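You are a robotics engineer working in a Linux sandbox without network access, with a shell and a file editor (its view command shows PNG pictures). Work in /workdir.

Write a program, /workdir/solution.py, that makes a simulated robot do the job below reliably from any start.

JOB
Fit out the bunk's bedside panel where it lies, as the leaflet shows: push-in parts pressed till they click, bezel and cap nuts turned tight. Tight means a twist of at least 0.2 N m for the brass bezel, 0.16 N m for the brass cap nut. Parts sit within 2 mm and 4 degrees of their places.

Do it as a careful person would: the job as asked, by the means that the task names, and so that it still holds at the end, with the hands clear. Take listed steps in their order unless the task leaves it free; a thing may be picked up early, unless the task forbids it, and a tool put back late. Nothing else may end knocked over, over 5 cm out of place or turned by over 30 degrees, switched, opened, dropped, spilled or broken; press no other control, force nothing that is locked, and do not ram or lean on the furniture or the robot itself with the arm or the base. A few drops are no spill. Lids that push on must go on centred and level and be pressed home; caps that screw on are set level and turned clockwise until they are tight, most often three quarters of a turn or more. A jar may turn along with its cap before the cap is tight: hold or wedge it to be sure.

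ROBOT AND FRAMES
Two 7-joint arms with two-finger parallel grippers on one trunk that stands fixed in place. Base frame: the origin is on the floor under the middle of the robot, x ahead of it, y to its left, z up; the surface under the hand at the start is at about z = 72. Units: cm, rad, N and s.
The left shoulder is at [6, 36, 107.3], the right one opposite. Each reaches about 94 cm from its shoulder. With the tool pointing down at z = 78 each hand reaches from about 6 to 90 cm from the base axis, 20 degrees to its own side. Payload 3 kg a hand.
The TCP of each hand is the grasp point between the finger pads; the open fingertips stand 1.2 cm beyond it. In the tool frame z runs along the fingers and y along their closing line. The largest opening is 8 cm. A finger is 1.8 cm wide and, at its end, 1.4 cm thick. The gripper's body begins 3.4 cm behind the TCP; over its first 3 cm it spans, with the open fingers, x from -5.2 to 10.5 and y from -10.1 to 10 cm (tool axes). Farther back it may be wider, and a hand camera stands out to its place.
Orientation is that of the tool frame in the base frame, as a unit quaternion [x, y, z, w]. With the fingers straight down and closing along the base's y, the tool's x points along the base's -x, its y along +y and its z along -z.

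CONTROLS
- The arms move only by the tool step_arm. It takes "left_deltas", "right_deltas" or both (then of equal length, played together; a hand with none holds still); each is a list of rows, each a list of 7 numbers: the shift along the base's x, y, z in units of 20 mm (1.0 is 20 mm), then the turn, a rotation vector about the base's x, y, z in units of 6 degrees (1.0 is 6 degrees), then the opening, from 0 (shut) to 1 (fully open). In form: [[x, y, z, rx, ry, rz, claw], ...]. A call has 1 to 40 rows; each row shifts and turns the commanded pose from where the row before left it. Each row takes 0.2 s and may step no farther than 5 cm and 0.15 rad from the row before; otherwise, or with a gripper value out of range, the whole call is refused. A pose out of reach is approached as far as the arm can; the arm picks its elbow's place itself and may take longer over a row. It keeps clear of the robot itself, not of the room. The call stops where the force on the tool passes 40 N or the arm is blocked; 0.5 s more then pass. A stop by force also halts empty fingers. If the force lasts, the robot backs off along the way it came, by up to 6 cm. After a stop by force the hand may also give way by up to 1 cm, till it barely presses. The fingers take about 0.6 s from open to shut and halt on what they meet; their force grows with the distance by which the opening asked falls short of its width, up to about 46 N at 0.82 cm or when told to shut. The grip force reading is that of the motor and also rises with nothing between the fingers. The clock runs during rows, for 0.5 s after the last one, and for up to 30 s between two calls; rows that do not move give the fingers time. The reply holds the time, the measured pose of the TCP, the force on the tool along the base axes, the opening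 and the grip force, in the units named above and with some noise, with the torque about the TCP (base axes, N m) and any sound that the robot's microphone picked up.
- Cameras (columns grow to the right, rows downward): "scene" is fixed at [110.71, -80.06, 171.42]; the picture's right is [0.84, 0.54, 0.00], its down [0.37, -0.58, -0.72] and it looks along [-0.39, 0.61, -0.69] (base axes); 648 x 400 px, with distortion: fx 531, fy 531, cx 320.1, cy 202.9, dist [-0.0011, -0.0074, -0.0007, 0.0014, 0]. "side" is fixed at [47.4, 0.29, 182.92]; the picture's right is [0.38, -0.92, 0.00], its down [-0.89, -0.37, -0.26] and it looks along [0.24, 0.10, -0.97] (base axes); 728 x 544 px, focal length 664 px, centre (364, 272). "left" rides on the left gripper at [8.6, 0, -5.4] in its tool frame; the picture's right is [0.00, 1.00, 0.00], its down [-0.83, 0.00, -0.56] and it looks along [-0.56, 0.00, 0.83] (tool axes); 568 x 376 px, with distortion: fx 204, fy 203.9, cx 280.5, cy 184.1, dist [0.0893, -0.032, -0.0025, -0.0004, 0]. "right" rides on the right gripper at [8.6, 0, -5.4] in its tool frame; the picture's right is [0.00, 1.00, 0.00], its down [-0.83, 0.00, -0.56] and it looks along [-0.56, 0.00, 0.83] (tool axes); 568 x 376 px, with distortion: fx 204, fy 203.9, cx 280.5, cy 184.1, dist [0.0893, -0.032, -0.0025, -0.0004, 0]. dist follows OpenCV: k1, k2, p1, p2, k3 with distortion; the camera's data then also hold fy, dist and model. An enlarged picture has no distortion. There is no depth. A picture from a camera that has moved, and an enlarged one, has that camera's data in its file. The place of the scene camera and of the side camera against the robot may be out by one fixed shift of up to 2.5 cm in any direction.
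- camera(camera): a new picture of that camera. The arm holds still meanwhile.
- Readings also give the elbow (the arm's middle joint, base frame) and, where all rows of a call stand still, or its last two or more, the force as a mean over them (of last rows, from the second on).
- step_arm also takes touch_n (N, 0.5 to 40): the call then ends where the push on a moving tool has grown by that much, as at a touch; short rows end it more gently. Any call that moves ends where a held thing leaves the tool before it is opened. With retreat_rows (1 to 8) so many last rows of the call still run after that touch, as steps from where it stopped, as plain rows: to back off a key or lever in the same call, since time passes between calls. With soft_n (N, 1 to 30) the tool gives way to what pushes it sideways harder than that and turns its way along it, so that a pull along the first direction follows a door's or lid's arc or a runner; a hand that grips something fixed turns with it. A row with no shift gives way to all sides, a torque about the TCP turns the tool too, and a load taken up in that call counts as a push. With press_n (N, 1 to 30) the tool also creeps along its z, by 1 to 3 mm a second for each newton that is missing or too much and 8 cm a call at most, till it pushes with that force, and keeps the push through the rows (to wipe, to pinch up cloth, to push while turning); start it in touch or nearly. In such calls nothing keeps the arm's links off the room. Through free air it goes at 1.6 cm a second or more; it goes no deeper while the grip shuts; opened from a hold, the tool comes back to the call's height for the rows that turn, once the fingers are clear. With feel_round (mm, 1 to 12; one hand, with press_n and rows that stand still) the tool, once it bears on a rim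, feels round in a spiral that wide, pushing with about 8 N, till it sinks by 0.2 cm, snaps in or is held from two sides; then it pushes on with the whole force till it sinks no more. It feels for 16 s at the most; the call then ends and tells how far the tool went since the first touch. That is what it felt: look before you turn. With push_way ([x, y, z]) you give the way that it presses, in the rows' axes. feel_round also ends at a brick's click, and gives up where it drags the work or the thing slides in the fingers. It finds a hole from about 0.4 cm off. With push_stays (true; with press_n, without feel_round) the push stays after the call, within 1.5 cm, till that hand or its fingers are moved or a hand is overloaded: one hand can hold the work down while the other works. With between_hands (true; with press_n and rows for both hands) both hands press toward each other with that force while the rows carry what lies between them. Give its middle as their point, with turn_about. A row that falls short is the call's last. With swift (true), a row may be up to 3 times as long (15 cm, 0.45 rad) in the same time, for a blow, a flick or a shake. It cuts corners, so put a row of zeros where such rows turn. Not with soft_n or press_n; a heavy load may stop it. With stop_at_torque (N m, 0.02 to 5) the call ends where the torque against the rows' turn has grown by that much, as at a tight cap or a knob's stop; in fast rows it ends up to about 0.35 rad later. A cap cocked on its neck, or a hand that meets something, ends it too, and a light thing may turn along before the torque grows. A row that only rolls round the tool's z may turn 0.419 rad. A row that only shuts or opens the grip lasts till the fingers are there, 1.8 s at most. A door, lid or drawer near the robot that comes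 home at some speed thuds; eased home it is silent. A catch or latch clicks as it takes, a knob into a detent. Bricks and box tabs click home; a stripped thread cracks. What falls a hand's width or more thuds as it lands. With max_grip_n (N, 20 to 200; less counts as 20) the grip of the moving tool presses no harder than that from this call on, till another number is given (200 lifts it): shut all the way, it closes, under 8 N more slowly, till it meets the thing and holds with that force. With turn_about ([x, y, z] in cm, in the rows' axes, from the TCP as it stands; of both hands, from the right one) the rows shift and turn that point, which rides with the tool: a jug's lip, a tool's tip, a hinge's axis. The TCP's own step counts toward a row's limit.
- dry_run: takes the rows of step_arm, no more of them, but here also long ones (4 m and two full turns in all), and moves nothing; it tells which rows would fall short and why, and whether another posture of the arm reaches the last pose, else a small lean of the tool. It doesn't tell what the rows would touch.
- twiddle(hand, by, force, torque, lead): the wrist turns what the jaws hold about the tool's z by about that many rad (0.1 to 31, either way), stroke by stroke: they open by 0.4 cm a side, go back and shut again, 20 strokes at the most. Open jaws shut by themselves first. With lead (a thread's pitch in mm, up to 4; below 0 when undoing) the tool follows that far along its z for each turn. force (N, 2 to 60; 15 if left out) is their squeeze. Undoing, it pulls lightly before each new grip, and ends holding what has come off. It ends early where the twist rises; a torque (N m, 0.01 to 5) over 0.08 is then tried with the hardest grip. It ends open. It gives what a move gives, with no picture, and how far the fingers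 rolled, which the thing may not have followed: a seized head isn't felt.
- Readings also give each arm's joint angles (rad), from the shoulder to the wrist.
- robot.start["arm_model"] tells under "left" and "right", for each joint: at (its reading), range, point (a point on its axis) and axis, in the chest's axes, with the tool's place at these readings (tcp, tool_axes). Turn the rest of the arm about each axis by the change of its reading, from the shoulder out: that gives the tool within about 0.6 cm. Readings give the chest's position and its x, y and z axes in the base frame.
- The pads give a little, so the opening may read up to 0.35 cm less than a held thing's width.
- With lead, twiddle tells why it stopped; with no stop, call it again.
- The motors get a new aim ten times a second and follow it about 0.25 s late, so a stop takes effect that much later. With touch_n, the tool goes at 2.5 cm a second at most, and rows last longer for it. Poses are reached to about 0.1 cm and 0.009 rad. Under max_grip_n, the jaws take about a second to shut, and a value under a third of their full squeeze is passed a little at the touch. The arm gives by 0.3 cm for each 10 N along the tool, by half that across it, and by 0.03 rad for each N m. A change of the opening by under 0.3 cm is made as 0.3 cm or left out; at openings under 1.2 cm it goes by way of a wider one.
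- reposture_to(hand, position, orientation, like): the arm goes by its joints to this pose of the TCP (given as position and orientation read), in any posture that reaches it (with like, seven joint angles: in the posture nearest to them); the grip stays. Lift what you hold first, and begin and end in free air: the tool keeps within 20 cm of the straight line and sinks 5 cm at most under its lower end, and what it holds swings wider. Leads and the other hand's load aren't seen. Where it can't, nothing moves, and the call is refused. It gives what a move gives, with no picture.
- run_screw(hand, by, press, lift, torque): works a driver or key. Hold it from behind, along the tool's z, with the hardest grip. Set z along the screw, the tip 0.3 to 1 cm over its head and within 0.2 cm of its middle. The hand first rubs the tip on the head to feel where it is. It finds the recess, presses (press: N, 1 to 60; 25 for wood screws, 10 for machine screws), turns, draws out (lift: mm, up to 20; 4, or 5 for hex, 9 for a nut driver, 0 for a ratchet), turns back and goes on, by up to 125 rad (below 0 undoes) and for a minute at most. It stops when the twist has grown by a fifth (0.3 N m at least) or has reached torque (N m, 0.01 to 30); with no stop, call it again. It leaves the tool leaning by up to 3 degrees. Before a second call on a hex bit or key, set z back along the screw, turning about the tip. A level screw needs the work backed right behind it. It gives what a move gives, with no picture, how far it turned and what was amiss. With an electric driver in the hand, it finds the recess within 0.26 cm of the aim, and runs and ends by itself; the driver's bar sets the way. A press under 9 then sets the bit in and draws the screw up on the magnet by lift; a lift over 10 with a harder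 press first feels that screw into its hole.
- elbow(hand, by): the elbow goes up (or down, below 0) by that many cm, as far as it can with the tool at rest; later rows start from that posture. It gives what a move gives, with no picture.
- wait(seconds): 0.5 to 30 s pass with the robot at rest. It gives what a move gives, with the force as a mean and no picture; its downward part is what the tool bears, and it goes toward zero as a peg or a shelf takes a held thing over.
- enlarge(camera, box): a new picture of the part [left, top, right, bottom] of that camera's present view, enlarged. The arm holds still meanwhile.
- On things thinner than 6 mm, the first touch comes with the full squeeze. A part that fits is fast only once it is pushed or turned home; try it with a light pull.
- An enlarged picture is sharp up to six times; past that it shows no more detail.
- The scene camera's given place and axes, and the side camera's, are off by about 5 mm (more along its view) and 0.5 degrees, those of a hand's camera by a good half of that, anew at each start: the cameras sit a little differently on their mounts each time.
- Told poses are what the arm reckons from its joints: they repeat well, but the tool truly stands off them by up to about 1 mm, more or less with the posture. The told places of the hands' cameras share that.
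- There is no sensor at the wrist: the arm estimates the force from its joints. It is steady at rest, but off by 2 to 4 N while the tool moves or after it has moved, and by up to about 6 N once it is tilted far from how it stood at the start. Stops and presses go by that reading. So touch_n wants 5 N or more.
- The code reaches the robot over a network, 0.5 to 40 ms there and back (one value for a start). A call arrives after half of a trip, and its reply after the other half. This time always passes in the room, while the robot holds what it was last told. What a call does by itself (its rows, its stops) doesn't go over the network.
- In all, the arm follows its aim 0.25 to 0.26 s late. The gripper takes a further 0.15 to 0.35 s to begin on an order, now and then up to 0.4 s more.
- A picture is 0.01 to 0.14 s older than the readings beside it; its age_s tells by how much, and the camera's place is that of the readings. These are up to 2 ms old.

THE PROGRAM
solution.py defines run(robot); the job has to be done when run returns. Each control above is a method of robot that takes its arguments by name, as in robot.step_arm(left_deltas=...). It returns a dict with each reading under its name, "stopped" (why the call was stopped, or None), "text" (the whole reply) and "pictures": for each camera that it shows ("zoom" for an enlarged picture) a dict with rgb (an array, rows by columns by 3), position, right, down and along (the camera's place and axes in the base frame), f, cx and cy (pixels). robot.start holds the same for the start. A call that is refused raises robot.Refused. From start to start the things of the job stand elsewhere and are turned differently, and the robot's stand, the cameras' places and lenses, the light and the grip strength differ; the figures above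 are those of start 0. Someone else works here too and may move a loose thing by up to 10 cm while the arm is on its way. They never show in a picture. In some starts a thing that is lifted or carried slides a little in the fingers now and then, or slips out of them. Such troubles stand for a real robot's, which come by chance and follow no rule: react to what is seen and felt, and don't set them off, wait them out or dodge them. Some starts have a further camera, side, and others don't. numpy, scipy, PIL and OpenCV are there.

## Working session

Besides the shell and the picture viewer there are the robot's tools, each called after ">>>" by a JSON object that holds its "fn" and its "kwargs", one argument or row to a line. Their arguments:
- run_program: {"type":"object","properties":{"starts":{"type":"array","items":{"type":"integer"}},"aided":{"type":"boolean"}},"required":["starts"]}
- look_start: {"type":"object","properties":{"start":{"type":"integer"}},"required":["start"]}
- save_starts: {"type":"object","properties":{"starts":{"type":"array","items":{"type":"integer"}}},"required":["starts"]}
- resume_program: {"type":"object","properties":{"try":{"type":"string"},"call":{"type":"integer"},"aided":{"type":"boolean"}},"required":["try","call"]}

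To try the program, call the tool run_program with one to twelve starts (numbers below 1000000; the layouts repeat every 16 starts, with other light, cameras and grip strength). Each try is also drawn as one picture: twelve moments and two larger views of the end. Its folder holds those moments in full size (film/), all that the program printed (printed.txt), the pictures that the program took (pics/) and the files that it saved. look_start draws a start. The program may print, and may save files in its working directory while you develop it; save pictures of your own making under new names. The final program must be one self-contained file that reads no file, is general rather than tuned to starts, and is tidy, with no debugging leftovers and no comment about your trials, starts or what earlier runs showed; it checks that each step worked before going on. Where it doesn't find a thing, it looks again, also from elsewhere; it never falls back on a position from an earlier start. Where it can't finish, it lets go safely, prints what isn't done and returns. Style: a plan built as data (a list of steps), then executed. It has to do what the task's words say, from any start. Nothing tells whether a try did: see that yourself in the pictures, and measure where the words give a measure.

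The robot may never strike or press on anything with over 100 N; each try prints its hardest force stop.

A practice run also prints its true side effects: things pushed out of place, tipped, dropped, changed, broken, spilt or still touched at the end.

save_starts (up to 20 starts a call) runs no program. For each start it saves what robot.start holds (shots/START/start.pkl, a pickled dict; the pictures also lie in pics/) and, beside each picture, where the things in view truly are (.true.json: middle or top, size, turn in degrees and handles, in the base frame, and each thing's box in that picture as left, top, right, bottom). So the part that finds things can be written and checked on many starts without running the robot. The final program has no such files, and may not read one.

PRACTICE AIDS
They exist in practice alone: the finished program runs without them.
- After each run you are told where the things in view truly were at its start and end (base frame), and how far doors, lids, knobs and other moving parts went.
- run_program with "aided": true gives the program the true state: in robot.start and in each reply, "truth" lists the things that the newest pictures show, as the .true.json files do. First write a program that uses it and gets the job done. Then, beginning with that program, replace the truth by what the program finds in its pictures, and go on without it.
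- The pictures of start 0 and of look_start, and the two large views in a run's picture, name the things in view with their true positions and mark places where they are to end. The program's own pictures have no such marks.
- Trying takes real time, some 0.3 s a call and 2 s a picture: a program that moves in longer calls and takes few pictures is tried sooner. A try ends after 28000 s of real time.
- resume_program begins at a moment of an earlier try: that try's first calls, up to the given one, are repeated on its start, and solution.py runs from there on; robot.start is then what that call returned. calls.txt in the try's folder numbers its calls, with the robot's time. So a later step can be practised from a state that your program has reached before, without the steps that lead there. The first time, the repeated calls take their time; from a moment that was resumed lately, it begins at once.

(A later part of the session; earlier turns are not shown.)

```bash
cd /workdir && sed -n 1941,2414p solution.py
```

```text
        """Pulls a part along under the shut fingertips, and looks where it has got to."""
        arm, part = move.arm, move.part
        if (tool := self.approach(move)) is not None:
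            arm.go(raised(tool, -0.2), stride=0.3, touch_n=7)
            arm.stay(5, press_n=7, push_way=[0, 0, -1])
            goal = shifted(arm.pose, (move.goal - part.pose)[:3, 3] * [1, 1, 0])
            arm.go(goal, stride=0.3, press_n=7, push_way=[0, 0, -1])
            part.pose = move.goal
            self.look_again(arm, part)

    def look_again(self, arm, part):
        """Draws the empty hand up from a part whose pose is in doubt, and looks for it."""
        self.reach(arm, Heights(self.world).clear_above(arm, arm.pose, 8))
        arm.stay(2, OPEN)
        part.forget()
        self.take_stock(arm.wide())
        self.find([part])
        if not part.examined:
            self.examine(part, part.middle)

    def pick(self, move):
        """Takes a part up; gives False if it turns out to lie another way."""
        arm, part = move.arm, move.part
        if (entry := self.approach(move)) is None:
            return False
        tool = part.pose @ move.grasp
        part.failures.append(tool)
        for goal in (entry, tool):
            for _ in range(2):
                if norm(arm.pose[:3, 3] - goal[:3, 3]) > 0.15:
                    arm.go(goal, stride=0.8, touch_n=10)
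            if norm(arm.pose[:3, 3] - goal[:3, 3]) > 0.3:
                raise Trouble(f"the fingers met something beside the {part.name}")
        off = apply(inv(tool), arm.pose[:3, 3])
        arm.stay(4, 0.0, max_grip_n=CARRYING_GRIP)
        if not -0.5 < arm.opening - move.width < 0.3:
            raise Trouble(f"the {part.name} was not gripped")
        arm.held, arm.grip, part.former = part, shifted(inv(move.grasp), off * [-1, 0, -1]), part.pose
        if not move.entered or self.draw_out(arm, move):
            self.reach(arm, raised(arm.pose, 2.5))
        part.failures.pop()
        part.examined = False
        return True

    @staticmethod
    def draw_out(arm, move):
        """Takes the held part out of its hole again, with too light a pull to lift the panel; gives whether it came."""
        start = arm.pose
        if all(arm.go(raised(start, move.place.travel), stride=0.3, touch_n=7)["stopped"] for _ in range(2)):
            arm.go(start, stride=0.3, touch_n=10)
            return False
        return True

    def check_grip(self, arm, view):
        """Corrects the pose of the held part in the hand, in which it may have slid or swivelled."""
        part, others, pads = arm.held, self.world.bodies([arm.held]), arm.pose @ pose(0.5 * Z)

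        def fitted(view, sigma, slide=np.eye(4)):
            first = pads @ slide @ inv(pads)
            fit = Fitter([view], [part.at(first @ part.pose)], others, pads, twist_spread(*sigma)).best()
            return replace(fit, move=fit.move @ first)

        def likelier(usual, *unusual):
            """The usual fit, unless another one is clearly better and clearly different."""
            other = max(unusual, key=lambda fit: fit.evidence)
            change = inv(pads) @ other.move @ pads
            differs = norm(change[:3, 3]) > 0.04 * part.shape.radius or norm(rotvec(change[:3, :3])) > 0.045
            return other if differs and other.evidence > usual.evidence + 0.15 * usual.length else usual

        firm, loose = ((0.08, 0.04, 0.06), (0.4, 0.6, 0.4)), ((0.3, 0.04, 0.3), (0.5, 7, 0.5))
        fit = likelier(fitted(view, firm), fitted(view, loose))
        if fit.quality < 0.55:
            view = arm.zoom(apply(part.pose, part.shape.corners), SLIDE)
            fit = likelier(fitted(view, firm), *[fitted(view, loose, pose(z * Z, turn(Y, swivel)))
                                                 for z in spread(0, SLIDE, 0.8) for swivel in (0, -15, 15, -30, 30)])
        if fit.quality < 0.3:
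            raise Trouble(f"the {part.name} does not sit in the fingers as it should")
        part.pose = fit.move @ part.pose
        arm.grip = inv(arm.pose) @ part.pose

    def check_place(self, view, host, spot, doubt, since=np.eye(4)):
        """The motion that takes a host, with the parts fitted to it, to where a view shows it near a spot."""
        world = self.world
        hosts = [host] + [part for part in world.parts if part.fitted and host is world.panel]
        sigma = twist_spread((doubt, doubt, 0.01), (0.02, 0.02, 0.3))
        seen = [body.at(since @ body.pose) for body in hosts]
        return Fitter([view], seen, world.bodies(hosts), pose(spot), sigma).best().move @ since

    def line_up(self, arm, move):
        """Brings the held part just over its hole, by pictures that show both; gives the tool's pose for its goal."""
        part, place, correction = arm.held, move.place, np.eye(4)
        self.travel(arm, raised(move.goal, place.travel + SLIDE) @ inv(arm.grip))
        for height, doubt in ((0.6, 0.15), (0.3, 0.06)):
            corners = [apply(T, part.shape.corners) for T in (part.pose, raised(move.goal, place.travel - 1))]
            view = arm.zoom(np.vstack(corners), 0.7)
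            self.check_grip(arm, view)
            correction = self.check_place(view, place.host, move.goal[:3, 3], doubt, correction)
            self.reach(arm, raised(correction @ move.goal, place.travel + height) @ inv(arm.grip))
        return correction @ move.goal @ inv(arm.grip)

    def let_go(self, arm, part, gap):
        """Opens the fingers and draws them off."""
        arm.held = None
        arm.stay(3, gap)
        if not np.allclose(behind := way_in(part, arm.pose, gap), arm.pose):
            self.reach(arm, behind)
        self.reach(arm, raised(arm.pose, depth_below(part, arm.pose, gap) + 1.2))

    def put_down(self, arm, move):
        """Sets the held part on a level surface."""
        part = arm.held
        self.travel(arm, raised(move.goal, SLIDE) @ inv(arm.grip))
        if not move.rough:
            self.check_grip(arm, arm.zoom(apply(part.pose, part.shape.corners), 0.9))
        tool = move.goal @ inv(arm.grip)
        (room,), _ = Heights(self.world, [part]).room(arm, tool[None], move.width, move.gap)
        if not move.rough and (room < -0.4 or np.isinf(arm.posture(tool).cost)):
            raise Trouble(f"the {part.name} cannot be put down there with this grip")
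        self.reach(arm, raised(tool, SLIDE))
        for _ in range(2):
            if arm.pose[2, 3] > tool[2, 3] + 0.15:
                arm.go(raised(tool, -0.2), stride=0.4, touch_n=7)
        arm.go(raised(arm.pose, 0.15))
        part.pose = shifted(move.goal, (part.middle - apply(move.goal, part.shape.middle)) * [1, 1, 0])
        self.let_go(arm, part, move.gap)


def way_in(part, tool, gap):
    """The nearest pose, at a grasp or behind it, that the fingers reach from straight above without meeting the part."""
    for back in spread(0, 3, 0.3):
        behind = tool @ pose(-back * Z)
        fingers = finger_points(behind[None], gap, gap) + spread(0, 4, 0.2)[:, None, None] * Z
        if part.shape.distance(apply(inv(part.pose), fingers)).min() > (0.15 if back else -0.1):
            return behind
    return tool


def depth_below(part, tool, gap):
    """How far the fingertips reach down past the top of a part."""
    return max(apply(part.pose, part.shape.hull)[:, 2].max() - finger_points(tool[None], 0, gap)[0, :, 2].min(), 0)


# ------------------------------------------------------------------ fitting

LIGHTLY, FIRMLY = ({"push_way": [0, 0, -1], "soft_n": soft} for soft in (3, 6))
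ENTERED = 0.33  # from this depth on, a part is past the lead-in of its hole


class Fitting(Hands):
    """Puts parts into their seats and makes them fast."""

    @property
    def clicked(self):
        return self.catches[-1:] == [True]

    @property
    def unlatched(self):
        return self.catches[-1:] == [False]

    def enter(self, arm, move):
        """Lowers the held part into its hole with a light touch.

        Gives the tool's pose with the part at its goal, and whether the hand has room to go that far.
        """
        place, part = move.place, arm.held
        if move.entered:
            return move.goal @ inv(arm.grip), True
        for _ in range(3):
            tool = self.line_up(arm, move)
            (room,), _ = Heights(self.world, [part]).room(arm, tool[None], move.width, move.width)
            if place.travel + room < place.hold - 0.25:
                raise Trouble(f"the {part.name} cannot be put in with this grip")
            lowest = raised(tool, max(-room - 0.1, 0))
            pushed = place.step and place.step.how == "click" and room > -0.3
            enough = tool[2, 3] + place.travel - (ENTERED if pushed else 0.8 * place.hold)
            for attempt in (lambda: arm.go(lowest, stride=0.4, touch_n=8),
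                            lambda: arm.stay(8, press_n=8, **LIGHTLY),
                            lambda: arm.stay(4, press_n=10, feel_round=3, push_way=[0, 0, -1])):
                attempt()
                if not arm.gripping:
                    raise Slip(f"the {part.name} slipped out of the fingers")
                if arm.pose[2, 3] < enough:
                    return tool, room > -0.3
            self.ease(arm)
            self.reach(arm, raised(arm.pose, max(tool[2, 3] + place.travel + 1 - arm.pose[2, 3], 1)))
        raise Trouble(f"the {part.name} did not go into its hole")

    @staticmethod
    def ease(arm):
        """Takes the push off, so that the arm does not spring when it lets go."""
        arm.stay(6, press_n=3, **LIGHTLY)

    def push(self, arm, home, twist=0.0, ramp=0.15):
        """Presses straight down, ever harder, until a click is heard, and eases off again.

        The arm yields sideways under the load, which wedges a tall part, so it works round the line through home.
        """
        def rock(force, radius):
            p, R = np.r_[home[:2, 3], arm.pose[2, 3]], home[:3, :3]
            circle = [pose(p + turn(Z, a) @ (radius, 0, 0), turn(Z, twist * np.sin(np.radians(a))) @ R)
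                      for a in range(0, 720, 45)]
            pause = [pose(p, R)] * 2
            arm.follow(arm.way(arm.pose, pause[0]) + pause + circle + pause, press_n=force, **FIRMLY)

        for attempt in (lambda: arm.stay(9, press_n=20, **FIRMLY), lambda: rock(25, 0.1), lambda: rock(30, 0.25),
                        lambda: arm.go(raised(arm.pose, -3 * ramp), stride=ramp, rest=3)):
            if not self.clicked:
                attempt()
        self.ease(arm)

    def lay(self, arm, goal):
        """Presses the held part down gently until it is at its height or sinks no more."""
        for force in (8, 8, 12):
            if arm.held.pose[2, 3] > goal[2, 3] + 0.1:
                arm.stay(10, press_n=force, **LIGHTLY)
        self.ease(arm)

    def pressing(self, part, step):
        """The cost, the arm and the pose in which fingertips best press on a part in its seat."""
        height, opening = step.press
        top, options = apply(self.world.panel.pose @ step.seat, (0, 0, height)), []
        heights = Heights(self.world, [part])
        for arm, yaw, tilt in itertools.product(self.arms, range(0, 360, 30 if part.kind.round else 180), (0, 12, -12)):
            tool = pointing(top + 1.2 * Z, heading(part.pose[:3, 0]) + yaw, tilt)
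            (room,), (crowding,) = heights.room(arm, tool[None], opening, opening)
            cost = arm.posture(tool).cost + crowding + 0.2 * abs(tilt) + 20 * max(-room, 0) + 0.5 * arm.parked
            options.append((cost, arm, tool))
        return min(options, key=lambda option: option[0])

    def press_home(self, part, step, ramp=0.15):
        """Presses a part that stands in its hole with the fingertips; gives the arm that did it."""
        _, arm, tool = self.pressing(part, step)
        above = raised(tool, max(apply(part.pose, (0, 0, step.press[0]))[2] + 2.2 - tool[2, 3], 1.0))
        self.travel(arm, above, step.press[1])
        arm.go(raised(tool, -0.1), stride=0.4, touch_n=8)
        if step.how == "click" or self.unlatched:
            self.push(arm, tool, ramp=ramp)
        else:
            arm.stay(10, press_n=12, **FIRMLY)
            self.ease(arm)
        self.reach(arm, raised(tool, 4))
        return arm

    def latch_again(self, spot):
        """Presses on the fitted parts near a spot until the catch that was heard to let go has taken again."""
        near = [(part, part.step) for part in self.world.parts
                if part.fitted and part.step.press and norm(part.middle - spot) < 7]
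        for cost, part, step in sorted(((self.pressing(*pair)[0], *pair) for pair in near), key=lambda row: row[0]):
            if self.unlatched and cost < 12:
                self.press_home(part, step)

    def tighten(self, arm, move, home):
        """Turns the held part, which stands on its thread, until it is tight and down; undoes it if it binds."""
        part, step = arm.held, move.place.step
        height, tool = arm.pose[2, 3] - home[2, 3], home @ arm.grip @ move.grasp
        arm.held, part.pose = None, move.goal

        def twiddle(by):
            """Gives why the turning stopped, if it did."""
            reply = arm.call("twiddle", hand=arm.name, by=by, force=20, torque=1.5 * step.torque,
                             lead=step.pitch * np.sign(by))
            arm.asked = move.gap
            return "".join(re.findall(r"^stopped.*", reply["text"], re.MULTILINE))

        def come_back(above):
            self.travel(arm, raised(tool, np.clip(above, 0, step.travel)), move.gap)

        if np.abs(tool - home).max() > 0.1:
            arm.stay(4, move.gap)
            self.reach(arm, raised(tool, height))
        for attempt in range(12):
            if attempt == 7:
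                self.catches.append(False)  # it would be tight by now, unless what it screws onto turns along
            loose, stop = self.unlatched, twiddle(31)
            height = arm.pose[2, 3] - tool[2, 3]
            if "rose to the torque" in stop:
                self.let_go(arm, part, move.gap)
                if self.seated(arm, part, step):
                    return
                come_back(part.pose[2, 3] - move.goal[2, 3])
                twiddle(-7)
            elif loose and self.unlatched:
                self.let_go(arm, part, move.gap)
                self.latch_again(part.middle)
                come_back(0.3)
            elif stop and "off its thread" not in stop:
                self.let_go(arm, part, move.gap)
                arm.strayed = True  # a fresh posture gives the wrist room again
                come_back(height)
            elif height < -0.25:
                arm.stay(4, move.gap)
                self.reach(arm, raised(arm.pose, -height))
        self.let_go(arm, part, move.gap)
        raise DeadEnd(f"the {part.name} does not screw down tight")

    def seated(self, arm, part, step):
        """Looks at a part that was let go at its seat, and corrects its pose; gives whether it is down."""
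        world = self.world
        self.reach(arm, Heights(world).clear_above(arm, arm.pose, 2))
        arm.stay(2, OPEN)
        if part.shape.radius > 8:  # the height of a long part shows only from the side
            arm = self.nearest_arm(part.middle)
            self.travel(arm, Heights(world).clear_above(arm, pointing(part.middle + [3, 0, 6], 0, 12), 0), OPEN)
        seat = min(Place(world.panel.pose @ step.seat, step=step).poses(part.kind), key=lambda T: norm(T - part.pose).sum())
        view = arm.zoom(np.vstack([apply(T, part.shape.corners) for T in (seat, part.pose)]), 1.5)
        correction = self.check_place(view, world.panel, seat[:3, 3], 0.1)
        others = [body.at(correction @ body.pose) for body in world.bodies([part])]
        down, loose = (Fitter([view], [part.at(correction @ T)], others, pose(T[:3, 3]), twist_spread(*sigma)).best()
                       for T, sigma in ((seat, ((0.05, 0.05, 0.15), (1, 1, 0.5))), (part.pose, ((0.15, 0.15, 0.5), 3))))
        part.pose = inv(correction) @ loose.move @ correction @ part.pose
        agree = norm(apply(part.pose, part.shape.corners) - apply(seat, part.shape.corners)).max() < 0.3
        if down.quality > 0.4 and down.twist[2] < 0.25 and (agree or down.evidence > loose.evidence - 0.1 * down.length):
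            part.pose = seat
            return True
        if loose.quality < 0.35:
            raise Trouble(f"the {part.name} is not in its seat")
        return False

    def fit(self, arm, move):
        """Puts the held part into its seat and makes it fast; gives whether it is."""
        part, step = arm.held, move.place.step
        self.catches[:] = [False] * self.unlatched  # only an open catch is still of interest
        try:
            home, all_the_way = self.enter(arm, move)
            arm.stay(2, max_grip_n=FULL_GRIP)
            if step.how == "screw":
                self.tighten(arm, move, home)
                return True
            if all_the_way and step.how == "click":
                self.push(arm, home, 8.0 * part.kind.round)
            elif all_the_way:
                self.lay(arm, move.goal)
        except Slip:
            if step.how == "screw" or norm((part.pose - move.goal)[:3, 3]) > step.travel + 0.7:
                raise
            part.pose = raised(move.goal, 0.3)  # it was over its hole, and has most likely dropped in
        self.let_go(arm, part, move.gap)
        down = self.seated(arm, part, step)
        for ramp in (0.15, 0.3, 0.45):
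            if down and (self.clicked or step.how == "lay"):
                return True
            down = self.seated(self.press_home(part, step, ramp), part, step)
            if angle_between(part.pose[:3, 2], Z) > 6:
                break
        if not down:
            self.examine(part, part.middle)
        elif step.how == "click" and not self.clicked:
            print(f"The {part.name} is down, but no click was heard.")
        return down


class Assembly(Fitting):
    """Works through the plan, and starts a step afresh where it goes wrong."""

    def coming(self, steps):
        """The parts of some steps as they will sit."""
        return [Body(step.part, KINDS[step.part].shape, "", self.world.panel.pose @ step.seat) for step in steps]

    def aside(self, part, steps):
        """A move that takes the part of a later step to a place where it can wait."""
        n = [step.part for step in steps].index(part.name)
        return Planner(self.world, self.arms, part, steps[n], self.coming(steps[:n])).plan(aside=True)

    def make_room(self, steps):
        """A move that frees the part of a later step where the first step would shut it in."""
        world, coming = self.world, self.coming(steps[:1])
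        for part in world.loose():
            if part.pose is not None and part.name != steps[0].part and apart(part, coming[0]) < 13:
                if np.isinf(Planner(world, self.arms, part, steps[0], coming).grip_cost()):
                    if move := self.aside(part, steps) or Planner(world, self.arms, part, steps[0]).drag():
                        return move
        return None

    def unblock(self, part, steps):
        """A move that takes away a loose part which bars the way to another."""
        near = [other for other in self.world.loose() if other is not part and other.pose is not None]
        for other in sorted(near, key=lambda other: apart(part, other))[:3]:
            if Planner(self.world, self.arms, part, steps[0], gone=[other]).plan():
                return self.aside(other, steps)
        return None

    def next_move(self, steps):
        """The move to make for the first of these steps."""
        parts = self.find(self.world.loose(steps[0].part))
        planners = [Planner(self.world, self.arms, part, steps[0]) for part in parts]
        for way in (Planner.plan, Planner.topple, lambda planner: self.unblock(planner.part, steps), Planner.drag):
            if move := cheapest(map(way, planners)):
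                return move
        for planner in planners:
            planner.part.forget()
        raise Trouble(f"there is no way to grip the {steps[0].part}")

    def carry(self, move):
        """Makes one move; gives whether its part is home after it."""
        arm, part = move.arm, move.part
        if not move.width:
            self.drag(move)
        elif not self.pick(move):
            return False
        elif move.place.step:
            part.step = move.place.step if self.fit(arm, move) else None
        elif move.place.host:
            self.enter(arm, move)
            self.lay(arm, move.goal)
            self.let_go(arm, part, move.gap)
            part.pose = move.goal
        else:
            self.put_down(arm, move)
        return part.fitted

    def recover(self, move):
        """Gets the hand free after a trouble, putting down what it still holds, and looks for the part anew."""
        arm = move.arm
        arm.stay(10)  # fingers that have lost their part take that long to shut
        if arm.held and arm.gripping:
            self.set_aside(move)
        else:
            arm.held = None
            arm.stay(3, max(arm.asked, move.gap))
        self.look_again(arm, move.part)

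    def set_aside(self, move):
        """Puts the held part down wherever its grip allows."""
        arm = move.arm
        self.reach(arm, raised(arm.pose, 2))
        with suppress(Trouble):
            self.check_grip(arm, arm.zoom(apply(arm.held.pose, arm.held.shape.corners), 0.9))
        self.put_down(arm, Planner(self.world, self.arms, move.part, PLAN[0]).somewhere(move))

    def complete(self, steps):
        """Does the first of these steps."""
        trouble, misfits = None, 0
        self.catches.clear()
        for _ in range(16):
            try:
                if self.unfinished:
                    self.recover(self.unfinished)
                self.unfinished = None
                move = self.unfinished = self.make_room(steps) or self.next_move(steps)
                home, self.unfinished = self.carry(move), None
                if home:
                    return self.latch_again(move.part.middle)
                misfits += bool(move.place.step)
                if misfits > 3:
                    raise DeadEnd(f"the {move.part.name} does not go home")
            except Trouble as latest:
                if isinstance(latest, DeadEnd) or str(latest) == str(trouble) and not self.unfinished:
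                    raise
                trouble = latest
        raise trouble or Trouble(f"the {steps[0].part} does not get to its seat")

    def stand_back(self):
        """Puts down what is still held and takes both hands away."""
        for _ in range(3):
            with suppress(Trouble):
                if self.unfinished and self.unfinished.arm.held:
                    self.set_aside(self.unfinished)
        for arm in self.busy_first:
            with suppress(Trouble):
                self.park(arm)


def run(robot):
    assembly, todo = Assembly(robot), list(PLAN)
    try:
        assembly.survey()
        while todo:
            assembly.complete(todo)
            del todo[0]
    except Trouble as trouble:
        print(f"Stopped, because {trouble}. Not fitted: {', '.join(step.part for step in todo)}.")
    else:
        print("The panel is fitted out.")
    assembly.stand_back()
```

```bash
cd /workdir && cp solution.py keep/final_c.py && rm -rf __pycache__ && md5sum solution.py
```

```text
c498853365d56de2f44da569e739ea1e  solution.py
```

>>> {"fn": "run_program", "kwargs": {
  "starts": [200,201,202,203,204,205,206,207,208,209,210,211]
}}

```text
start 200: the program ran to its end; ended at 1895 s after 845 calls; force stops 1, the hardest at 40 N; side effects: none; picture: runs/058_start200/film.png
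truly, at the start (base frame, cm): opal lens middle [67.4, 41.2, 72.6], turned -117.0 degrees; ledge board middle [83.4, 33.5, 74.9], turned -90.0 degrees; book bar middle [56.2, 14.3, 72.5], turned 84.0 degrees; light can middle [62.6, 33.2, 73.9], turned -91.0 degrees; lamp module middle [62.7, 49.6, 73.4], turned 60.0 degrees; brass bezel middle [93.4, 41.1, 73.5], turned 11.0 degrees; mounting frame middle [57.0, -29.1, 73.7], turned -100.0 degrees; rocker insert middle [69.6, -33.0, 72.8], turned -86.0 degrees; charging insert middle [57.1, -16.3, 73.0], turned -80.0 degrees; dimmer insert middle [86.5, -23.0, 73.2], turned -137.0 degrees; switch cover middle [71.8, -47.3, 72.6], turned 106.0 degrees; dimmer knob middle [63.5, -35.9, 72.8], turned -129.0 degrees; left ledge bracket middle [75.9, 38.5, 76.7], turned -90.0 degrees; brass cap nut middle [69.0, -21.9, 72.9], turned -124.0 degrees; right ledge bracket middle [75.9, 28.5, 76.7], turned -90.0 degrees; brass cap nut middle [92.5, -34.2, 72.9], turned -155.0 degrees
truly, at the end (base frame, cm): opal lens middle [76.9, 12.1, 77.4], turned -176.0 degrees; ledge board middle [63.2, 6.6, 77.6], turned -90.0 degrees; book bar middle [67.2, 6.5, 80.6], turned 90.0 degrees; light can middle [76.9, 12.1, 74.6], turned -136.0 degrees; lamp module middle [76.9, 12.1, 76.1], turned 59.0 degrees; brass bezel middle [76.9, 12.1, 76.9], turned 49.0 degrees; mounting frame middle [77.5, -7.4, 74.2], turned -90.0 degrees; rocker insert middle [77.5, -4.4, 75.4], turned -90.0 degrees; charging insert middle [77.5, -7.2, 75.4], turned -90.0 degrees; dimmer insert middle [77.5, -10.3, 75.9], turned -90.0 degrees; switch cover middle [77.5, -7.4, 75.7], turned -90.0 degrees; dimmer knob middle [77.5, -10.3, 77.6], turned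 -21.0 degrees; left ledge bracket middle [65.2, 16.5, 78.0], turned -90.0 degrees; brass cap nut middle [67.2, 16.5, 82.0], turned -53.0 degrees; right ledge bracket middle [65.2, -3.5, 78.0], turned -90.0 degrees; brass cap nut middle [67.2, -3.5, 82.0], turned 86.0 degrees
The panel is fitted out.

start 201: the program ran to its end; ended at 1702 s after 777 calls; force stops 0; side effects: none; picture: runs/058_start201/film.png
truly, at the start (base frame, cm): opal lens middle [91.7, 24.6, 72.6], turned -176.0 degrees; ledge board middle [83.4, 23.5, 74.9], turned -90.0 degrees; book bar middle [55.1, -6.4, 72.5], turned -102.0 degrees; light can middle [78.7, 40.5, 73.9], turned -103.0 degrees; lamp module middle [62.1, 27.1, 73.4], turned 116.0 degrees; brass bezel middle [65.0, 36.9, 73.5], turned -101.0 degrees; mounting frame middle [56.6, -35.1, 73.7], turned -91.0 degrees; rocker insert middle [75.9, -60.5, 72.8], turned -18.0 degrees; charging insert middle [92.9, -36.1, 73.0], turned -144.0 degrees; dimmer insert middle [83.7, -53.4, 73.2], turned -38.0 degrees; switch cover middle [65.0, -39.5, 72.6], turned -94.0 degrees; dimmer knob middle [75.0, -50.3, 72.8], turned -61.0 degrees; left ledge bracket middle [75.9, 28.5, 76.7], turned -90.0 degrees; brass cap nut middle [73.7, -45.2, 72.9], turned -99.0 degrees; right ledge bracket middle [75.9, 18.5, 76.7], turned -90.0 degrees; brass cap nut middle [65.0, -29.9, 72.9], turned 68.0 degrees
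truly, at the end (base frame, cm): opal lens middle [76.8, 2.1, 77.5], turned 137.0 degrees; ledge board middle [63.1, -3.4, 77.6], turned 90.0 degrees; book bar middle [67.2, -3.5, 80.6], turned -90.0 degrees; light can middle [76.9, 2.0, 74.6], turned -120.0 degrees; lamp module middle [76.8, 2.1, 76.1], turned -18.0 degrees; brass bezel middle [76.9, 2.0, 76.9], turned -145.0 degrees; mounting frame middle [77.4, -17.4, 74.2], turned -90.0 degrees; rocker insert middle [77.4, -14.4, 75.4], turned -90.0 degrees; charging insert middle [77.4, -17.2, 75.4], turned -90.0 degrees; dimmer insert middle [77.4, -20.3, 75.9], turned -90.0 degrees; switch cover middle [77.4, -17.4, 75.7], turned -90.0 degrees; dimmer knob middle [77.4, -20.3, 77.6], turned 164.0 degrees; left ledge bracket middle [65.2, 6.5, 78.0], turned -90.0 degrees; brass cap nut middle [67.2, 6.5, 82.0], turned 146.0 degrees; right ledge bracket middle [65.2, -13.5, 78.0], turned -90.0 degrees; brass cap nut middle [67.2, -13.5, 82.0], turned -31.0 degrees
The panel is fitted out.

start 202: the program ran to its end; ended at 1518 s after 671 calls; force stops 0; side effects: none; picture: runs/058_start202/film.png
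truly, at the start (base frame, cm): opal lens middle [55.6, 18.1, 72.6], turned -23.0 degrees; ledge board middle [83.4, 28.5, 74.9], turned -90.0 degrees; book bar middle [57.9, -6.8, 72.5], turned -91.0 degrees; light can middle [61.6, 28.5, 73.9], turned -26.0 degrees; lamp module middle [63.5, 19.7, 73.4], turned -92.0 degrees; brass bezel middle [74.9, 46.0, 73.5], turned 178.0 degrees; mounting frame middle [62.5, -56.4, 73.7], turned 35.0 degrees; rocker insert middle [74.1, -26.9, 72.8], turned 92.0 degrees; charging insert middle [55.8, -26.0, 73.0], turned 77.0 degrees; dimmer insert middle [88.9, -31.3, 73.2], turned 55.0 degrees; switch cover middle [63.3, -30.8, 72.6], turned -95.0 degrees; dimmer knob middle [78.6, -43.5, 72.8], turned -123.0 degrees; left ledge bracket middle [75.9, 33.5, 76.7], turned -90.0 degrees; brass cap nut middle [53.6, -50.5, 72.9], turned 4.0 degrees; right ledge bracket middle [75.9, 23.5, 76.7], turned -90.0 degrees; brass cap nut middle [77.5, -49.0, 72.9], turned -110.0 degrees
truly, at the end (base frame, cm): opal lens middle [77.0, 7.1, 77.5], turned -144.0 degrees; ledge board middle [63.2, 1.7, 77.6], turned -90.0 degrees; book bar middle [67.2, 1.6, 80.6], turned -90.0 degrees; light can middle [76.9, 7.1, 74.6], turned -129.0 degrees; lamp module middle [77.0, 7.1, 76.2], turned 178.0 degrees; brass bezel middle [76.9, 7.1, 76.9], turned 108.0 degrees; mounting frame middle [77.4, -12.4, 74.2], turned -90.0 degrees; rocker insert middle [77.4, -9.4, 75.4], turned -90.0 degrees; charging insert middle [77.4, -12.2, 75.4], turned -90.0 degrees; dimmer insert middle [77.4, -15.3, 75.9], turned -90.0 degrees; switch cover middle [77.4, -12.4, 75.7], turned -90.0 degrees; dimmer knob middle [77.4, -15.3, 77.6], turned -69.0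 degrees; left ledge bracket middle [65.2, 11.6, 78.0], turned -90.0 degrees; brass cap nut middle [67.2, -8.4, 82.0], turned 131.0 degrees; right ledge bracket middle [65.2, -8.4, 78.0], turned -90.0 degrees; brass cap nut middle [67.2, 11.6, 82.0], turned 107.0 degrees
The panel is fitted out.

start 203: the program ran to its end; ended at 1928 s after 886 calls; force stops 1, the hardest at 40 N; side effects: none; picture: runs/058_start203/film.png
truly, at the start (base frame, cm): opal lens middle [64.6, 19.3, 72.6], turned -106.0 degrees; ledge board middle [83.4, 28.5, 74.9], turned -90.0 degrees; book bar middle [56.9, 2.1, 72.5], turned -81.0 degrees; light can middle [56.5, 21.4, 73.9], turned 80.0 degrees; lamp module middle [66.2, 28.6, 73.4], turned -56.0 degrees; brass bezel middle [65.4, 43.2, 73.5], turned 24.0 degrees; mounting frame middle [59.6, -30.5, 73.7], turned -86.0 degrees; rocker insert middle [64.9, -56.6, 72.8], turned -16.0 degrees; charging insert middle [56.0, -47.9, 73.0], turned -21.0 degrees; dimmer insert middle [61.1, -40.8, 73.2], turned -97.0 degrees; switch cover middle [83.8, -47.5, 72.6], turned -41.0 degrees; dimmer knob middle [72.0, -48.9, 72.8], turned 174.0 degrees; left ledge bracket middle [75.9, 33.5, 76.7], turned -90.0 degrees; brass cap nut middle [57.8, -18.3, 72.9], turned -15.0 degrees; right ledge bracket middle [75.9, 23.5, 76.7], turned -90.0 degrees; brass cap nut middle [72.2, -43.6, 72.9], turned -16.0 degrees
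truly, at the end (base frame, cm): opal lens middle [76.8, 6.9, 77.4], turned 173.0 degrees; ledge board middle [63.1, 1.5, 77.6], turned -90.0 degrees; book bar middle [67.1, 1.5, 80.6], turned -90.0 degrees; light can middle [76.9, 6.9, 74.6], turned -92.0 degrees; lamp module middle [76.9, 6.9, 76.1], turned 60.0 degrees; brass bezel middle [76.9, 6.9, 76.9], turned -41.0 degrees; mounting frame middle [77.4, -12.6, 74.2], turned -90.0 degrees; rocker insert middle [77.4, -9.6, 75.4], turned -90.0 degrees; charging insert middle [77.4, -12.4, 75.4], turned -90.0 degrees; dimmer insert middle [77.4, -15.5, 75.9], turned -90.0 degrees; switch cover middle [77.4, -12.6, 75.7], turned -90.0 degrees; dimmer knob middle [77.4, -15.5, 77.6], turned -174.0 degrees; left ledge bracket middle [65.2, 11.4, 78.0], turned -90.0 degrees; brass cap nut middle [67.2, 11.4, 82.0], turned 50.0 degrees; right ledge bracket middle [65.2, -8.6, 78.0], turned -90.0 degrees; brass cap nut middle [67.2, -8.6, 82.0], turned -50.0 degrees
The panel is fitted out.

start 204: the program ran to its end; ended at 1560 s after 696 calls; force stops 0; side effects: none; picture: runs/058_start204/film.png
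truly, at the start (base frame, cm): opal lens middle [78.8, 44.6, 72.6], turned 3.0 degrees; ledge board middle [83.4, 28.5, 74.9], turned -90.0 degrees; book bar middle [56.8, 8.0, 72.5], turned -87.0 degrees; light can middle [62.5, 26.9, 73.9], turned -85.0 degrees; lamp module middle [58.7, 38.7, 73.4], turned -78.0 degrees; brass bezel middle [67.1, 42.9, 73.5], turned -180.0 degrees; mounting frame middle [60.3, -31.3, 73.7], turned -79.0 degrees; rocker insert middle [66.0, -50.9, 72.8], turned 55.0 degrees; charging insert middle [88.5, -45.8, 73.0], turned 96.0 degrees; dimmer insert middle [74.6, -53.4, 73.2], turned 40.0 degrees; switch cover middle [64.5, -43.2, 72.6], turned 14.0 degrees; dimmer knob middle [54.3, -25.5, 72.8], turned -5.0 degrees; left ledge bracket middle [75.9, 33.5, 76.7], turned -90.0 degrees; brass cap nut middle [90.1, -36.6, 72.9], turned -39.0 degrees; right ledge bracket middle [75.9, 23.5, 76.7], turned -90.0 degrees; brass cap nut middle [53.9, -18.3, 72.9], turned 45.0 degrees
truly, at the end (base frame, cm): opal lens middle [76.9, 7.0, 77.4], turned -13.0 degrees; ledge board middle [63.2, 1.6, 77.6], turned -90.0 degrees; book bar middle [67.2, 1.6, 80.6], turned -90.0 degrees; light can middle [76.9, 7.0, 74.6], turned -131.0 degrees; lamp module middle [76.9, 7.0, 76.1], turned -166.0 degrees; brass bezel middle [76.9, 7.0, 76.9], turned 171.0 degrees; mounting frame middle [77.4, -12.5, 74.2], turned -90.0 degrees; rocker insert middle [77.4, -9.5, 75.4], turned -90.0 degrees; charging insert middle [77.4, -12.3, 75.4], turned -90.0 degrees; dimmer insert middle [77.4, -15.4, 75.9], turned -89.0 degrees; switch cover middle [77.4, -12.5, 75.7], turned -90.0 degrees; dimmer knob middle [77.4, -15.4, 77.6], turned 42.0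 degrees; left ledge bracket middle [65.2, 11.5, 78.0], turned -90.0 degrees; brass cap nut middle [67.2, -8.5, 82.0], turned -64.0 degrees; right ledge bracket middle [65.2, -8.5, 78.0], turned -90.0 degrees; brass cap nut middle [67.2, 11.5, 82.0], turned 81.0 degrees
The panel is fitted out.

start 205: the program ran to its end; ended at 1640 s after 725 calls; force stops 1, the hardest at 40 N; side effects: none; picture: runs/058_start205/film.png
truly, at the start (base frame, cm): opal lens middle [60.3, 45.2, 72.6], turned 104.0 degrees; ledge board middle [83.4, 28.5, 74.9], turned -90.0 degrees; book bar middle [55.8, -7.3, 72.5], turned -101.0 degrees; light can middle [56.3, 14.1, 73.9], turned -85.0 degrees; lamp module middle [66.5, 25.2, 73.4], turned 121.0 degrees; brass bezel middle [57.5, 24.6, 73.5], turned -71.0 degrees; mounting frame middle [56.3, -27.6, 73.7], turned -92.0 degrees; rocker insert middle [75.1, -42.6, 72.8], turned 62.0 degrees; charging insert middle [81.6, -49.4, 73.0], turned 178.0 degrees; dimmer insert middle [57.7, -50.1, 73.2], turned -31.0 degrees; switch cover middle [91.4, -30.0, 72.6], turned 178.0 degrees; dimmer knob middle [56.9, -40.6, 72.8], turned 3.0 degrees; left ledge bracket middle [75.9, 33.5, 76.7], turned -90.0 degrees; brass cap nut middle [64.7, -47.9, 72.9], turned 44.0 degrees; right ledge bracket middle [75.9, 23.5, 76.7], turned -90.0 degrees; brass cap nut middle [72.9, -26.9, 72.9], turned 169.0 degrees
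truly, at the end (base frame, cm): opal lens middle [77.0, 7.0, 77.4], turned 28.0 degrees; ledge board middle [63.2, 1.6, 77.6], turned -90.0 degrees; book bar middle [67.3, 1.5, 80.6], turned -90.0 degrees; light can middle [77.0, 7.0, 74.6], turned -84.0 degrees; lamp module middle [77.0, 7.0, 76.1], turned -74.0 degrees; brass bezel middle [77.0, 7.0, 76.9], turned 160.0 degrees; mounting frame middle [77.4, -12.5, 74.2], turned -90.0 degrees; rocker insert middle [77.4, -9.5, 75.4], turned -90.0 degrees; charging insert middle [77.4, -12.3, 75.4], turned -91.0 degrees; dimmer insert middle [77.4, -15.4, 75.9], turned -90.0 degrees; switch cover middle [77.4, -12.5, 75.7], turned -90.0 degrees; dimmer knob middle [77.4, -15.4, 77.6], turned 108.0 degrees; left ledge bracket middle [65.2, 11.5, 78.0], turned -90.0 degrees; brass cap nut middle [67.2, -8.5, 82.0], turned 155.0 degrees; right ledge bracket middle [65.2, -8.5, 78.0], turned -90.0 degrees; brass cap nut middle [67.2, 11.5, 82.0], turned -146.0 degrees
The panel is fitted out.

start 206: the program ran to its end; ended at 1578 s after 709 calls; force stops 0; side effects: none; picture: runs/058_start206/film.png
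truly, at the start (base frame, cm): opal lens middle [92.6, 30.5, 72.6], turned -50.0 degrees; ledge board middle [83.4, 28.5, 74.9], turned -90.0 degrees; book bar middle [57.2, 1.7, 72.5], turned -97.0 degrees; light can middle [64.8, 21.2, 73.9], turned 124.0 degrees; lamp module middle [66.6, 31.2, 73.4], turned -135.0 degrees; brass bezel middle [58.1, 37.3, 73.5], turned 127.0 degrees; mounting frame middle [58.6, -28.7, 73.7], turned -60.0 degrees; rocker insert middle [55.4, -40.4, 72.8], turned 168.0 degrees; charging insert middle [87.1, -16.0, 73.0], turned 68.0 degrees; dimmer insert middle [63.3, -43.5, 73.2], turned -10.0 degrees; switch cover middle [71.4, -32.5, 72.6], turned -101.0 degrees; dimmer knob middle [82.0, -44.3, 72.8], turned 138.0 degrees; left ledge bracket middle [75.9, 33.5, 76.7], turned -90.0 degrees; brass cap nut middle [67.4, -49.3, 72.9], turned -171.0 degrees; right ledge bracket middle [75.9, 23.5, 76.7], turned -90.0 degrees; brass cap nut middle [59.2, -54.8, 72.9], turned -140.0 degrees
truly, at the end (base frame, cm): opal lens middle [76.8, 6.9, 77.5], turned -36.0 degrees; ledge board middle [63.2, 1.7, 77.6], turned -90.0 degrees; book bar middle [67.1, 1.5, 80.6], turned -90.0 degrees; light can middle [76.9, 7.0, 74.6], turned 50.0 degrees; lamp module middle [76.9, 7.0, 76.2], turned -151.0 degrees; brass bezel middle [76.9, 7.0, 76.9], turned 116.0 degrees; mounting frame middle [77.4, -12.5, 74.2], turned -90.0 degrees; rocker insert middle [77.4, -9.5, 75.4], turned -91.0 degrees; charging insert middle [77.4, -12.3, 75.4], turned -90.0 degrees; dimmer insert middle [77.4, -15.4, 75.9], turned -90.0 degrees; switch cover middle [77.4, -12.5, 75.7], turned -90.0 degrees; dimmer knob middle [77.4, -15.4, 77.6], turned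 110.0 degrees; left ledge bracket middle [65.2, 11.5, 78.0], turned -90.0 degrees; brass cap nut middle [67.2, 11.5, 82.0], turned 177.0 degrees; right ledge bracket middle [65.2, -8.5, 78.0], turned -90.0 degrees; brass cap nut middle [67.2, -8.5, 82.0], turned -103.0 degrees
The panel is fitted out.

start 207: the program ran to its end; ended at 809 s after 448 calls; force stops 0; side effects: bed dial on the floor; picture: runs/058_start207/film.png
truly, at the start (base frame, cm): opal lens middle [60.8, 40.8, 72.6], turned 168.0 degrees; ledge board middle [83.4, 33.5, 74.9], turned -90.0 degrees; book bar middle [56.0, -2.7, 72.5], turned -82.0 degrees; light can middle [60.4, 51.9, 73.9], turned -115.0 degrees; lamp module middle [68.0, 39.9, 73.4], turned -25.0 degrees; brass bezel middle [59.1, 29.6, 73.5], turned 32.0 degrees; mounting frame middle [57.5, -28.3, 73.7], turned -170.0 degrees; rocker insert middle [56.6, -44.7, 72.8], turned 36.0 degrees; charging insert middle [70.0, -24.5, 73.0], turned -59.0 degrees; dimmer insert middle [58.5, -39.0, 73.2], turned 179.0 degrees; switch cover middle [90.7, -28.3, 72.6], turned 104.0 degrees; dimmer knob middle [53.3, -19.1, 72.8], turned 67.0 degrees; left ledge bracket middle [75.9, 38.5, 76.7], turned -90.0 degrees; brass cap nut middle [82.3, -37.1, 72.9], turned -91.0 degrees; right ledge bracket middle [75.9, 28.5, 76.7], turned -90.0 degrees; brass cap nut middle [74.8, -49.5, 72.9], turned 152.0 degrees
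truly, at the end (base frame, cm): opal lens middle [76.9, 11.9, 77.5], turned -167.0 degrees; ledge board middle [83.4, 33.5, 74.9], turned -90.0 degrees; book bar middle [56.0, -2.7, 72.5], turned -82.0 degrees; light can middle [76.9, 11.9, 74.6], turned -125.0 degrees; lamp module middle [76.9, 11.9, 76.2], turned 89.0 degrees; brass bezel middle [59.1, 29.6, 73.5], turned 32.0 degrees; mounting frame middle [77.4, -7.6, 74.2], turned -90.0 degrees; rocker insert middle [77.4, -4.6, 75.4], turned -90.0 degrees; charging insert middle [77.4, -7.4, 75.4], turned -90.0 degrees; dimmer insert middle [77.4, -10.5, 75.9], turned -180.0 degrees; switch cover middle [77.4, -7.6, 75.7], turned -90.0 degrees; dimmer knob middle [-4.8, 4.1, 1.1], turned -87.0 degrees; left ledge bracket middle [75.9, 38.5, 76.7], turned -90.0 degrees; brass cap nut middle [82.3, -37.1, 72.9], turned -91.0 degrees; right ledge bracket middle [75.9, 28.5, 76.7], turned -90.0 degrees; brass cap nut middle [74.8, -49.5, 72.9], turned 152.0 degrees
Stopped, because the dimmer knob is nowhere to be seen. Not fitted: dimmer knob, brass bezel, left ledge bracket, right ledge bracket, ledge board, book bar, brass cap nut, brass cap nut, peg, peg.

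start 208: the program ran to its end; ended at 1699 s after 774 calls; force stops 2, the hardest at 40 N; side effects: none; picture: runs/058_start208/film.png
truly, at the start (base frame, cm): opal lens middle [58.6, 42.6, 72.6], turned -104.0 degrees; ledge board middle [83.4, 38.5, 74.9], turned -90.0 degrees; book bar middle [56.7, 7.1, 72.5], turned 81.0 degrees; light can middle [67.7, 53.1, 73.9], turned -85.0 degrees; lamp module middle [90.2, 36.6, 73.4], turned 118.0 degrees; brass bezel middle [58.5, 33.9, 73.5], turned -46.0 degrees; mounting frame middle [63.4, -19.8, 73.7], turned 95.0 degrees; rocker insert middle [88.7, -9.1, 72.8], turned 8.0 degrees; charging insert middle [56.7, -28.8, 73.0], turned 135.0 degrees; dimmer insert middle [87.4, -22.7, 73.2], turned 33.0 degrees; switch cover middle [65.4, -34.6, 72.6], turned -88.0 degrees; dimmer knob middle [56.8, -36.3, 72.8], turned 116.0 degrees; left ledge bracket middle [75.9, 43.5, 76.7], turned -90.0 degrees; brass cap nut middle [85.6, -29.9, 72.9], turned 103.0 degrees; right ledge bracket middle [75.9, 33.5, 76.7], turned -90.0 degrees; brass cap nut middle [55.3, -9.9, 72.9], turned 173.0 degrees
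truly, at the end (base frame, cm): opal lens middle [77.1, 16.9, 77.5], turned -175.0 degrees; ledge board middle [63.3, 11.5, 77.6], turned -90.0 degrees; book bar middle [67.3, 11.5, 80.6], turned 90.0 degrees; light can middle [77.1, 16.9, 74.6], turned -170.0 degrees; lamp module middle [77.1, 16.9, 76.1], turned -1.0 degrees; brass bezel middle [77.1, 16.9, 76.9], turned -139.0 degrees; mounting frame middle [77.5, -2.5, 74.2], turned -90.0 degrees; rocker insert middle [77.5, 0.5, 75.4], turned -90.0 degrees; charging insert middle [77.5, -2.3, 75.4], turned -90.0 degrees; dimmer insert middle [77.5, -5.4, 75.9], turned -90.0 degrees; switch cover middle [77.5, -2.5, 75.7], turned -90.0 degrees; dimmer knob middle [77.5, -5.4, 77.6], turned 147.0 degrees; left ledge bracket middle [65.3, 21.5, 78.0], turned -90.0 degrees; brass cap nut middle [67.3, 1.5, 82.0], turned 61.0 degrees; right ledge bracket middle [65.3, 1.5, 78.0], turned -90.0 degrees; brass cap nut middle [67.3, 21.5, 82.0], turned -164.0 degrees
The panel is fitted out.

start 209: the program ran to its end; ended at 1659 s after 723 calls; force stops 3, the hardest at 40 N; side effects: none; picture: runs/058_start209/film.png
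truly, at the start (base frame, cm): opal lens middle [58.5, 49.0, 72.6], turned -79.0 degrees; ledge board middle [83.4, 48.5, 74.9], turned -90.0 degrees; book bar middle [55.5, 16.1, 72.5], turned -84.0 degrees; light can middle [61.8, 40.4, 73.9], turned -118.0 degrees; lamp module middle [67.8, 55.6, 73.4], turned 9.0 degrees; brass bezel middle [93.2, 45.5, 73.5], turned 28.0 degrees; mounting frame middle [57.5, -14.7, 73.7], turned 84.0 degrees; rocker insert middle [65.1, -35.4, 72.8], turned 107.0 degrees; charging insert middle [73.0, -19.3, 73.0], turned 87.0 degrees; dimmer insert middle [64.4, -29.3, 73.2], turned -94.0 degrees; switch cover middle [68.6, -9.4, 72.6], turned -122.0 degrees; dimmer knob middle [64.3, -20.4, 72.8], turned 38.0 degrees; left ledge bracket middle [75.9, 53.5, 76.7], turned -90.0 degrees; brass cap nut middle [69.0, -25.6, 72.9], turned -91.0 degrees; right ledge bracket middle [75.9, 43.5, 76.7], turned -90.0 degrees; brass cap nut middle [59.7, -4.9, 72.9], turned -109.0 degrees
truly, at the end (base frame, cm): opal lens middle [76.9, 27.0, 77.5], turned 119.0 degrees; ledge board middle [63.2, 21.6, 77.6], turned 90.0 degrees; book bar middle [67.3, 21.5, 80.6], turned -90.0 degrees; light can middle [76.9, 27.0, 74.6], turned -128.0 degrees; lamp module middle [76.9, 27.0, 76.1], turned 3.0 degrees; brass bezel middle [76.9, 27.0, 76.9], turned -113.0 degrees; mounting frame middle [77.5, 7.5, 74.2], turned -90.0 degrees; rocker insert middle [77.5, 10.5, 75.4], turned -90.0 degrees; charging insert middle [77.5, 7.7, 75.4], turned -90.0 degrees; dimmer insert middle [77.5, 4.6, 75.9], turned -90.0 degrees; switch cover middle [77.5, 7.5, 75.7], turned -90.0 degrees; dimmer knob middle [77.5, 4.6, 77.6], turned -67.0 degrees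; left ledge bracket middle [65.2, 31.5, 78.0], turned -90.0 degrees; brass cap nut middle [67.2, 11.5, 82.0], turned -144.0 degrees; right ledge bracket middle [65.2, 11.5, 78.0], turned -90.0 degrees; brass cap nut middle [67.2, 31.5, 82.0], turned -5.0 degrees
The panel is fitted out.

start 210: the program ran to its end; ended at 1861 s after 818 calls; force stops 0; side effects: none; picture: runs/058_start210/film.png
truly, at the start (base frame, cm): opal lens middle [65.9, 32.0, 72.6], turned -111.0 degrees; ledge board middle [83.4, 38.5, 74.9], turned -90.0 degrees; book bar middle [55.2, -0.7, 72.5], turned -90.0 degrees; light can middle [58.0, 34.0, 73.9], turned 3.0 degrees; lamp module middle [76.4, 53.9, 73.4], turned 16.0 degrees; brass bezel middle [62.2, 45.8, 73.5], turned 13.0 degrees; mounting frame middle [56.0, -24.7, 73.7], turned -80.0 degrees; rocker insert middle [87.9, -18.1, 72.8], turned 126.0 degrees; charging insert middle [57.7, -14.7, 73.0], turned 178.0 degrees; dimmer insert middle [87.8, -6.0, 73.2], turned 156.0 degrees; switch cover middle [65.1, -23.6, 72.6], turned -83.0 degrees; dimmer knob middle [87.6, -32.1, 72.8], turned 90.0 degrees; left ledge bracket middle [75.9, 43.5, 76.7], turned -90.0 degrees; brass cap nut middle [87.7, -38.0, 72.9], turned 88.0 degrees; right ledge bracket middle [75.9, 33.5, 76.7], turned -90.0 degrees; brass cap nut middle [77.1, -33.1, 72.9], turned 178.0 degrees
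truly, at the end (base frame, cm): opal lens middle [76.9, 16.9, 77.5], turned 8.0 degrees; ledge board middle [63.1, 11.5, 77.6], turned -90.0 degrees; book bar middle [67.1, 11.5, 80.6], turned -90.0 degrees; light can middle [76.9, 17.0, 74.6], turned -119.0 degrees; lamp module middle [76.9, 17.0, 76.2], turned -47.0 degrees; brass bezel middle [76.9, 17.0, 76.9], turned -86.0 degrees; mounting frame middle [77.4, -2.5, 74.2], turned -90.0 degrees; rocker insert middle [77.4, 0.5, 75.4], turned -90.0 degrees; charging insert middle [77.4, -2.3, 75.4], turned 90.0 degrees; dimmer insert middle [77.4, -5.4, 75.9], turned -90.0 degrees; switch cover middle [77.4, -2.5, 75.7], turned -90.0 degrees; dimmer knob middle [77.4, -5.4, 77.6], turned 105.0 degrees; left ledge bracket middle [65.2, 21.5, 78.0], turned -90.0 degrees; brass cap nut middle [67.2, 1.5, 82.0], turned -159.0 degrees; right ledge bracket middle [65.2, 1.5, 78.0], turned -90.0 degrees; brass cap nut middle [67.2, 21.5, 82.0], turned 87.0 degrees
The panel is fitted out.

start 211: the program ran to its end; ended at 1751 s after 737 calls; force stops 0; side effects: none; picture: runs/058_start211/film.png
truly, at the start (base frame, cm): opal lens middle [56.2, 27.2, 72.6], turned 78.0 degrees; ledge board middle [83.4, 23.5, 74.9], turned -90.0 degrees; book bar middle [54.8, -14.4, 72.5], turned 79.0 degrees; light can middle [57.8, 15.5, 73.9], turned -173.0 degrees; lamp module middle [66.1, 30.7, 73.4], turned -17.0 degrees; brass bezel middle [67.3, 22.8, 73.5], turned -81.0 degrees; mounting frame middle [65.9, -60.9, 73.7], turned -1.0 degrees; rocker insert middle [92.7, -45.9, 72.8], turned -9.0 degrees; charging insert middle [85.2, -48.8, 73.0], turned -100.0 degrees; dimmer insert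 middle [88.2, -35.2, 73.2], turned -159.0 degrees; switch cover middle [63.3, -36.9, 72.6], turned -87.0 degrees; dimmer knob middle [87.5, -43.2, 72.8], turned -88.0 degrees; left ledge bracket middle [75.9, 28.5, 76.7], turned -90.0 degrees; brass cap nut middle [59.3, -49.0, 72.9], turned -91.0 degrees; right ledge bracket middle [75.9, 18.5, 76.7], turned -90.0 degrees; brass cap nut middle [54.3, -33.8, 72.9], turned 109.0 degrees
truly, at the end (base frame, cm): opal lens middle [76.9, 1.8, 77.4], turned 93.0 degrees; ledge board middle [63.2, -3.7, 77.6], turned -90.0 degrees; book bar middle [67.2, -3.6, 80.6], turned 90.0 degrees; light can middle [76.9, 1.9, 74.6], turned 112.0 degrees; lamp module middle [76.9, 1.9, 76.1], turned 2.0 degrees; brass bezel middle [76.9, 1.9, 76.9], turned -27.0 degrees; mounting frame middle [77.4, -17.6, 74.2], turned -90.0 degrees; rocker insert middle [77.4, -14.6, 75.4], turned -90.0 degrees; charging insert middle [77.4, -17.4, 75.4], turned -90.0 degrees; dimmer insert middle [77.4, -20.5, 75.9], turned -90.0 degrees; switch cover middle [77.4, -17.6, 75.7], turned -90.0 degrees; dimmer knob middle [77.4, -20.5, 77.6], turned -162.0 degrees; left ledge bracket middle [65.2, 6.4, 78.0], turned -90.0 degrees; brass cap nut middle [67.2, 6.4, 82.0], turned 23.0 degrees; right ledge bracket middle [65.2, -13.6, 78.0], turned -90.0 degrees; brass cap nut middle [67.2, -13.6, 82.0], turned -70.0 degrees
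The panel is fitted out.
```

```bash
cd /workdir && ls runs/058_start207 runs/058_start207/film && ls runs/058_start207/pics | wc -l && head -5 runs/058_start207/calls.txt | cut -c1-300 && cat dev/ends.py
```

```text
runs/058_start207:
calls.txt
film
film.png
pics
printed.txt
solution.py

runs/058_start207/film:
00_0s.png
01_24s.png
02_70s.png
03_99s.png
04_132s.png
05_191s.png
06_247s.png
07_351s.png
08_434s.png
09_543s.png
10_746s.png
11_809s.png
250
1 4.2 s step_arm
2 5.6 s reposture_to
3 8.2 s step_arm
4 8.2 s enlarge
5 10.9 s step_arm
import sys,glob
from PIL import Image, ImageDraw
run=sys.argv[1]; starts=sys.argv[2:]
W,H=480,300; cols=4
S=Image.new('RGB',(W*cols,H*((len(starts)+cols-1)//cols)))
for i,s in enumerate(starts):
    im=Image.open(sorted(glob.glob(f'/workdir/runs/{run}_start{s}/film/*.png'))[-1]).convert('RGB')
    import numpy as np, cv2
    a=np.asarray(im).astype(int); m=((a[...,0]>190)&(a[...,1]>160)&(a[...,0]-a[...,2]>45)).astype(np.uint8)
    n,lab,st,c=cv2.connectedComponentsWithStats(cv2.morphologyEx(m,cv2.MORPH_OPEN,np.ones((7,7),np.uint8)))
    x,y=c[1+st[1:,4].argmax()]
    im=im.crop((int(x-128),int(y-85),int(x+128),int(y+75))).resize((W,H),Image.LANCZOS); ImageDraw.Draw(im).text((3,3),s,fill='yellow'); S.paste(im,(i%cols*W,i//cols*H))
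S.save('/tmp/a.png')
```

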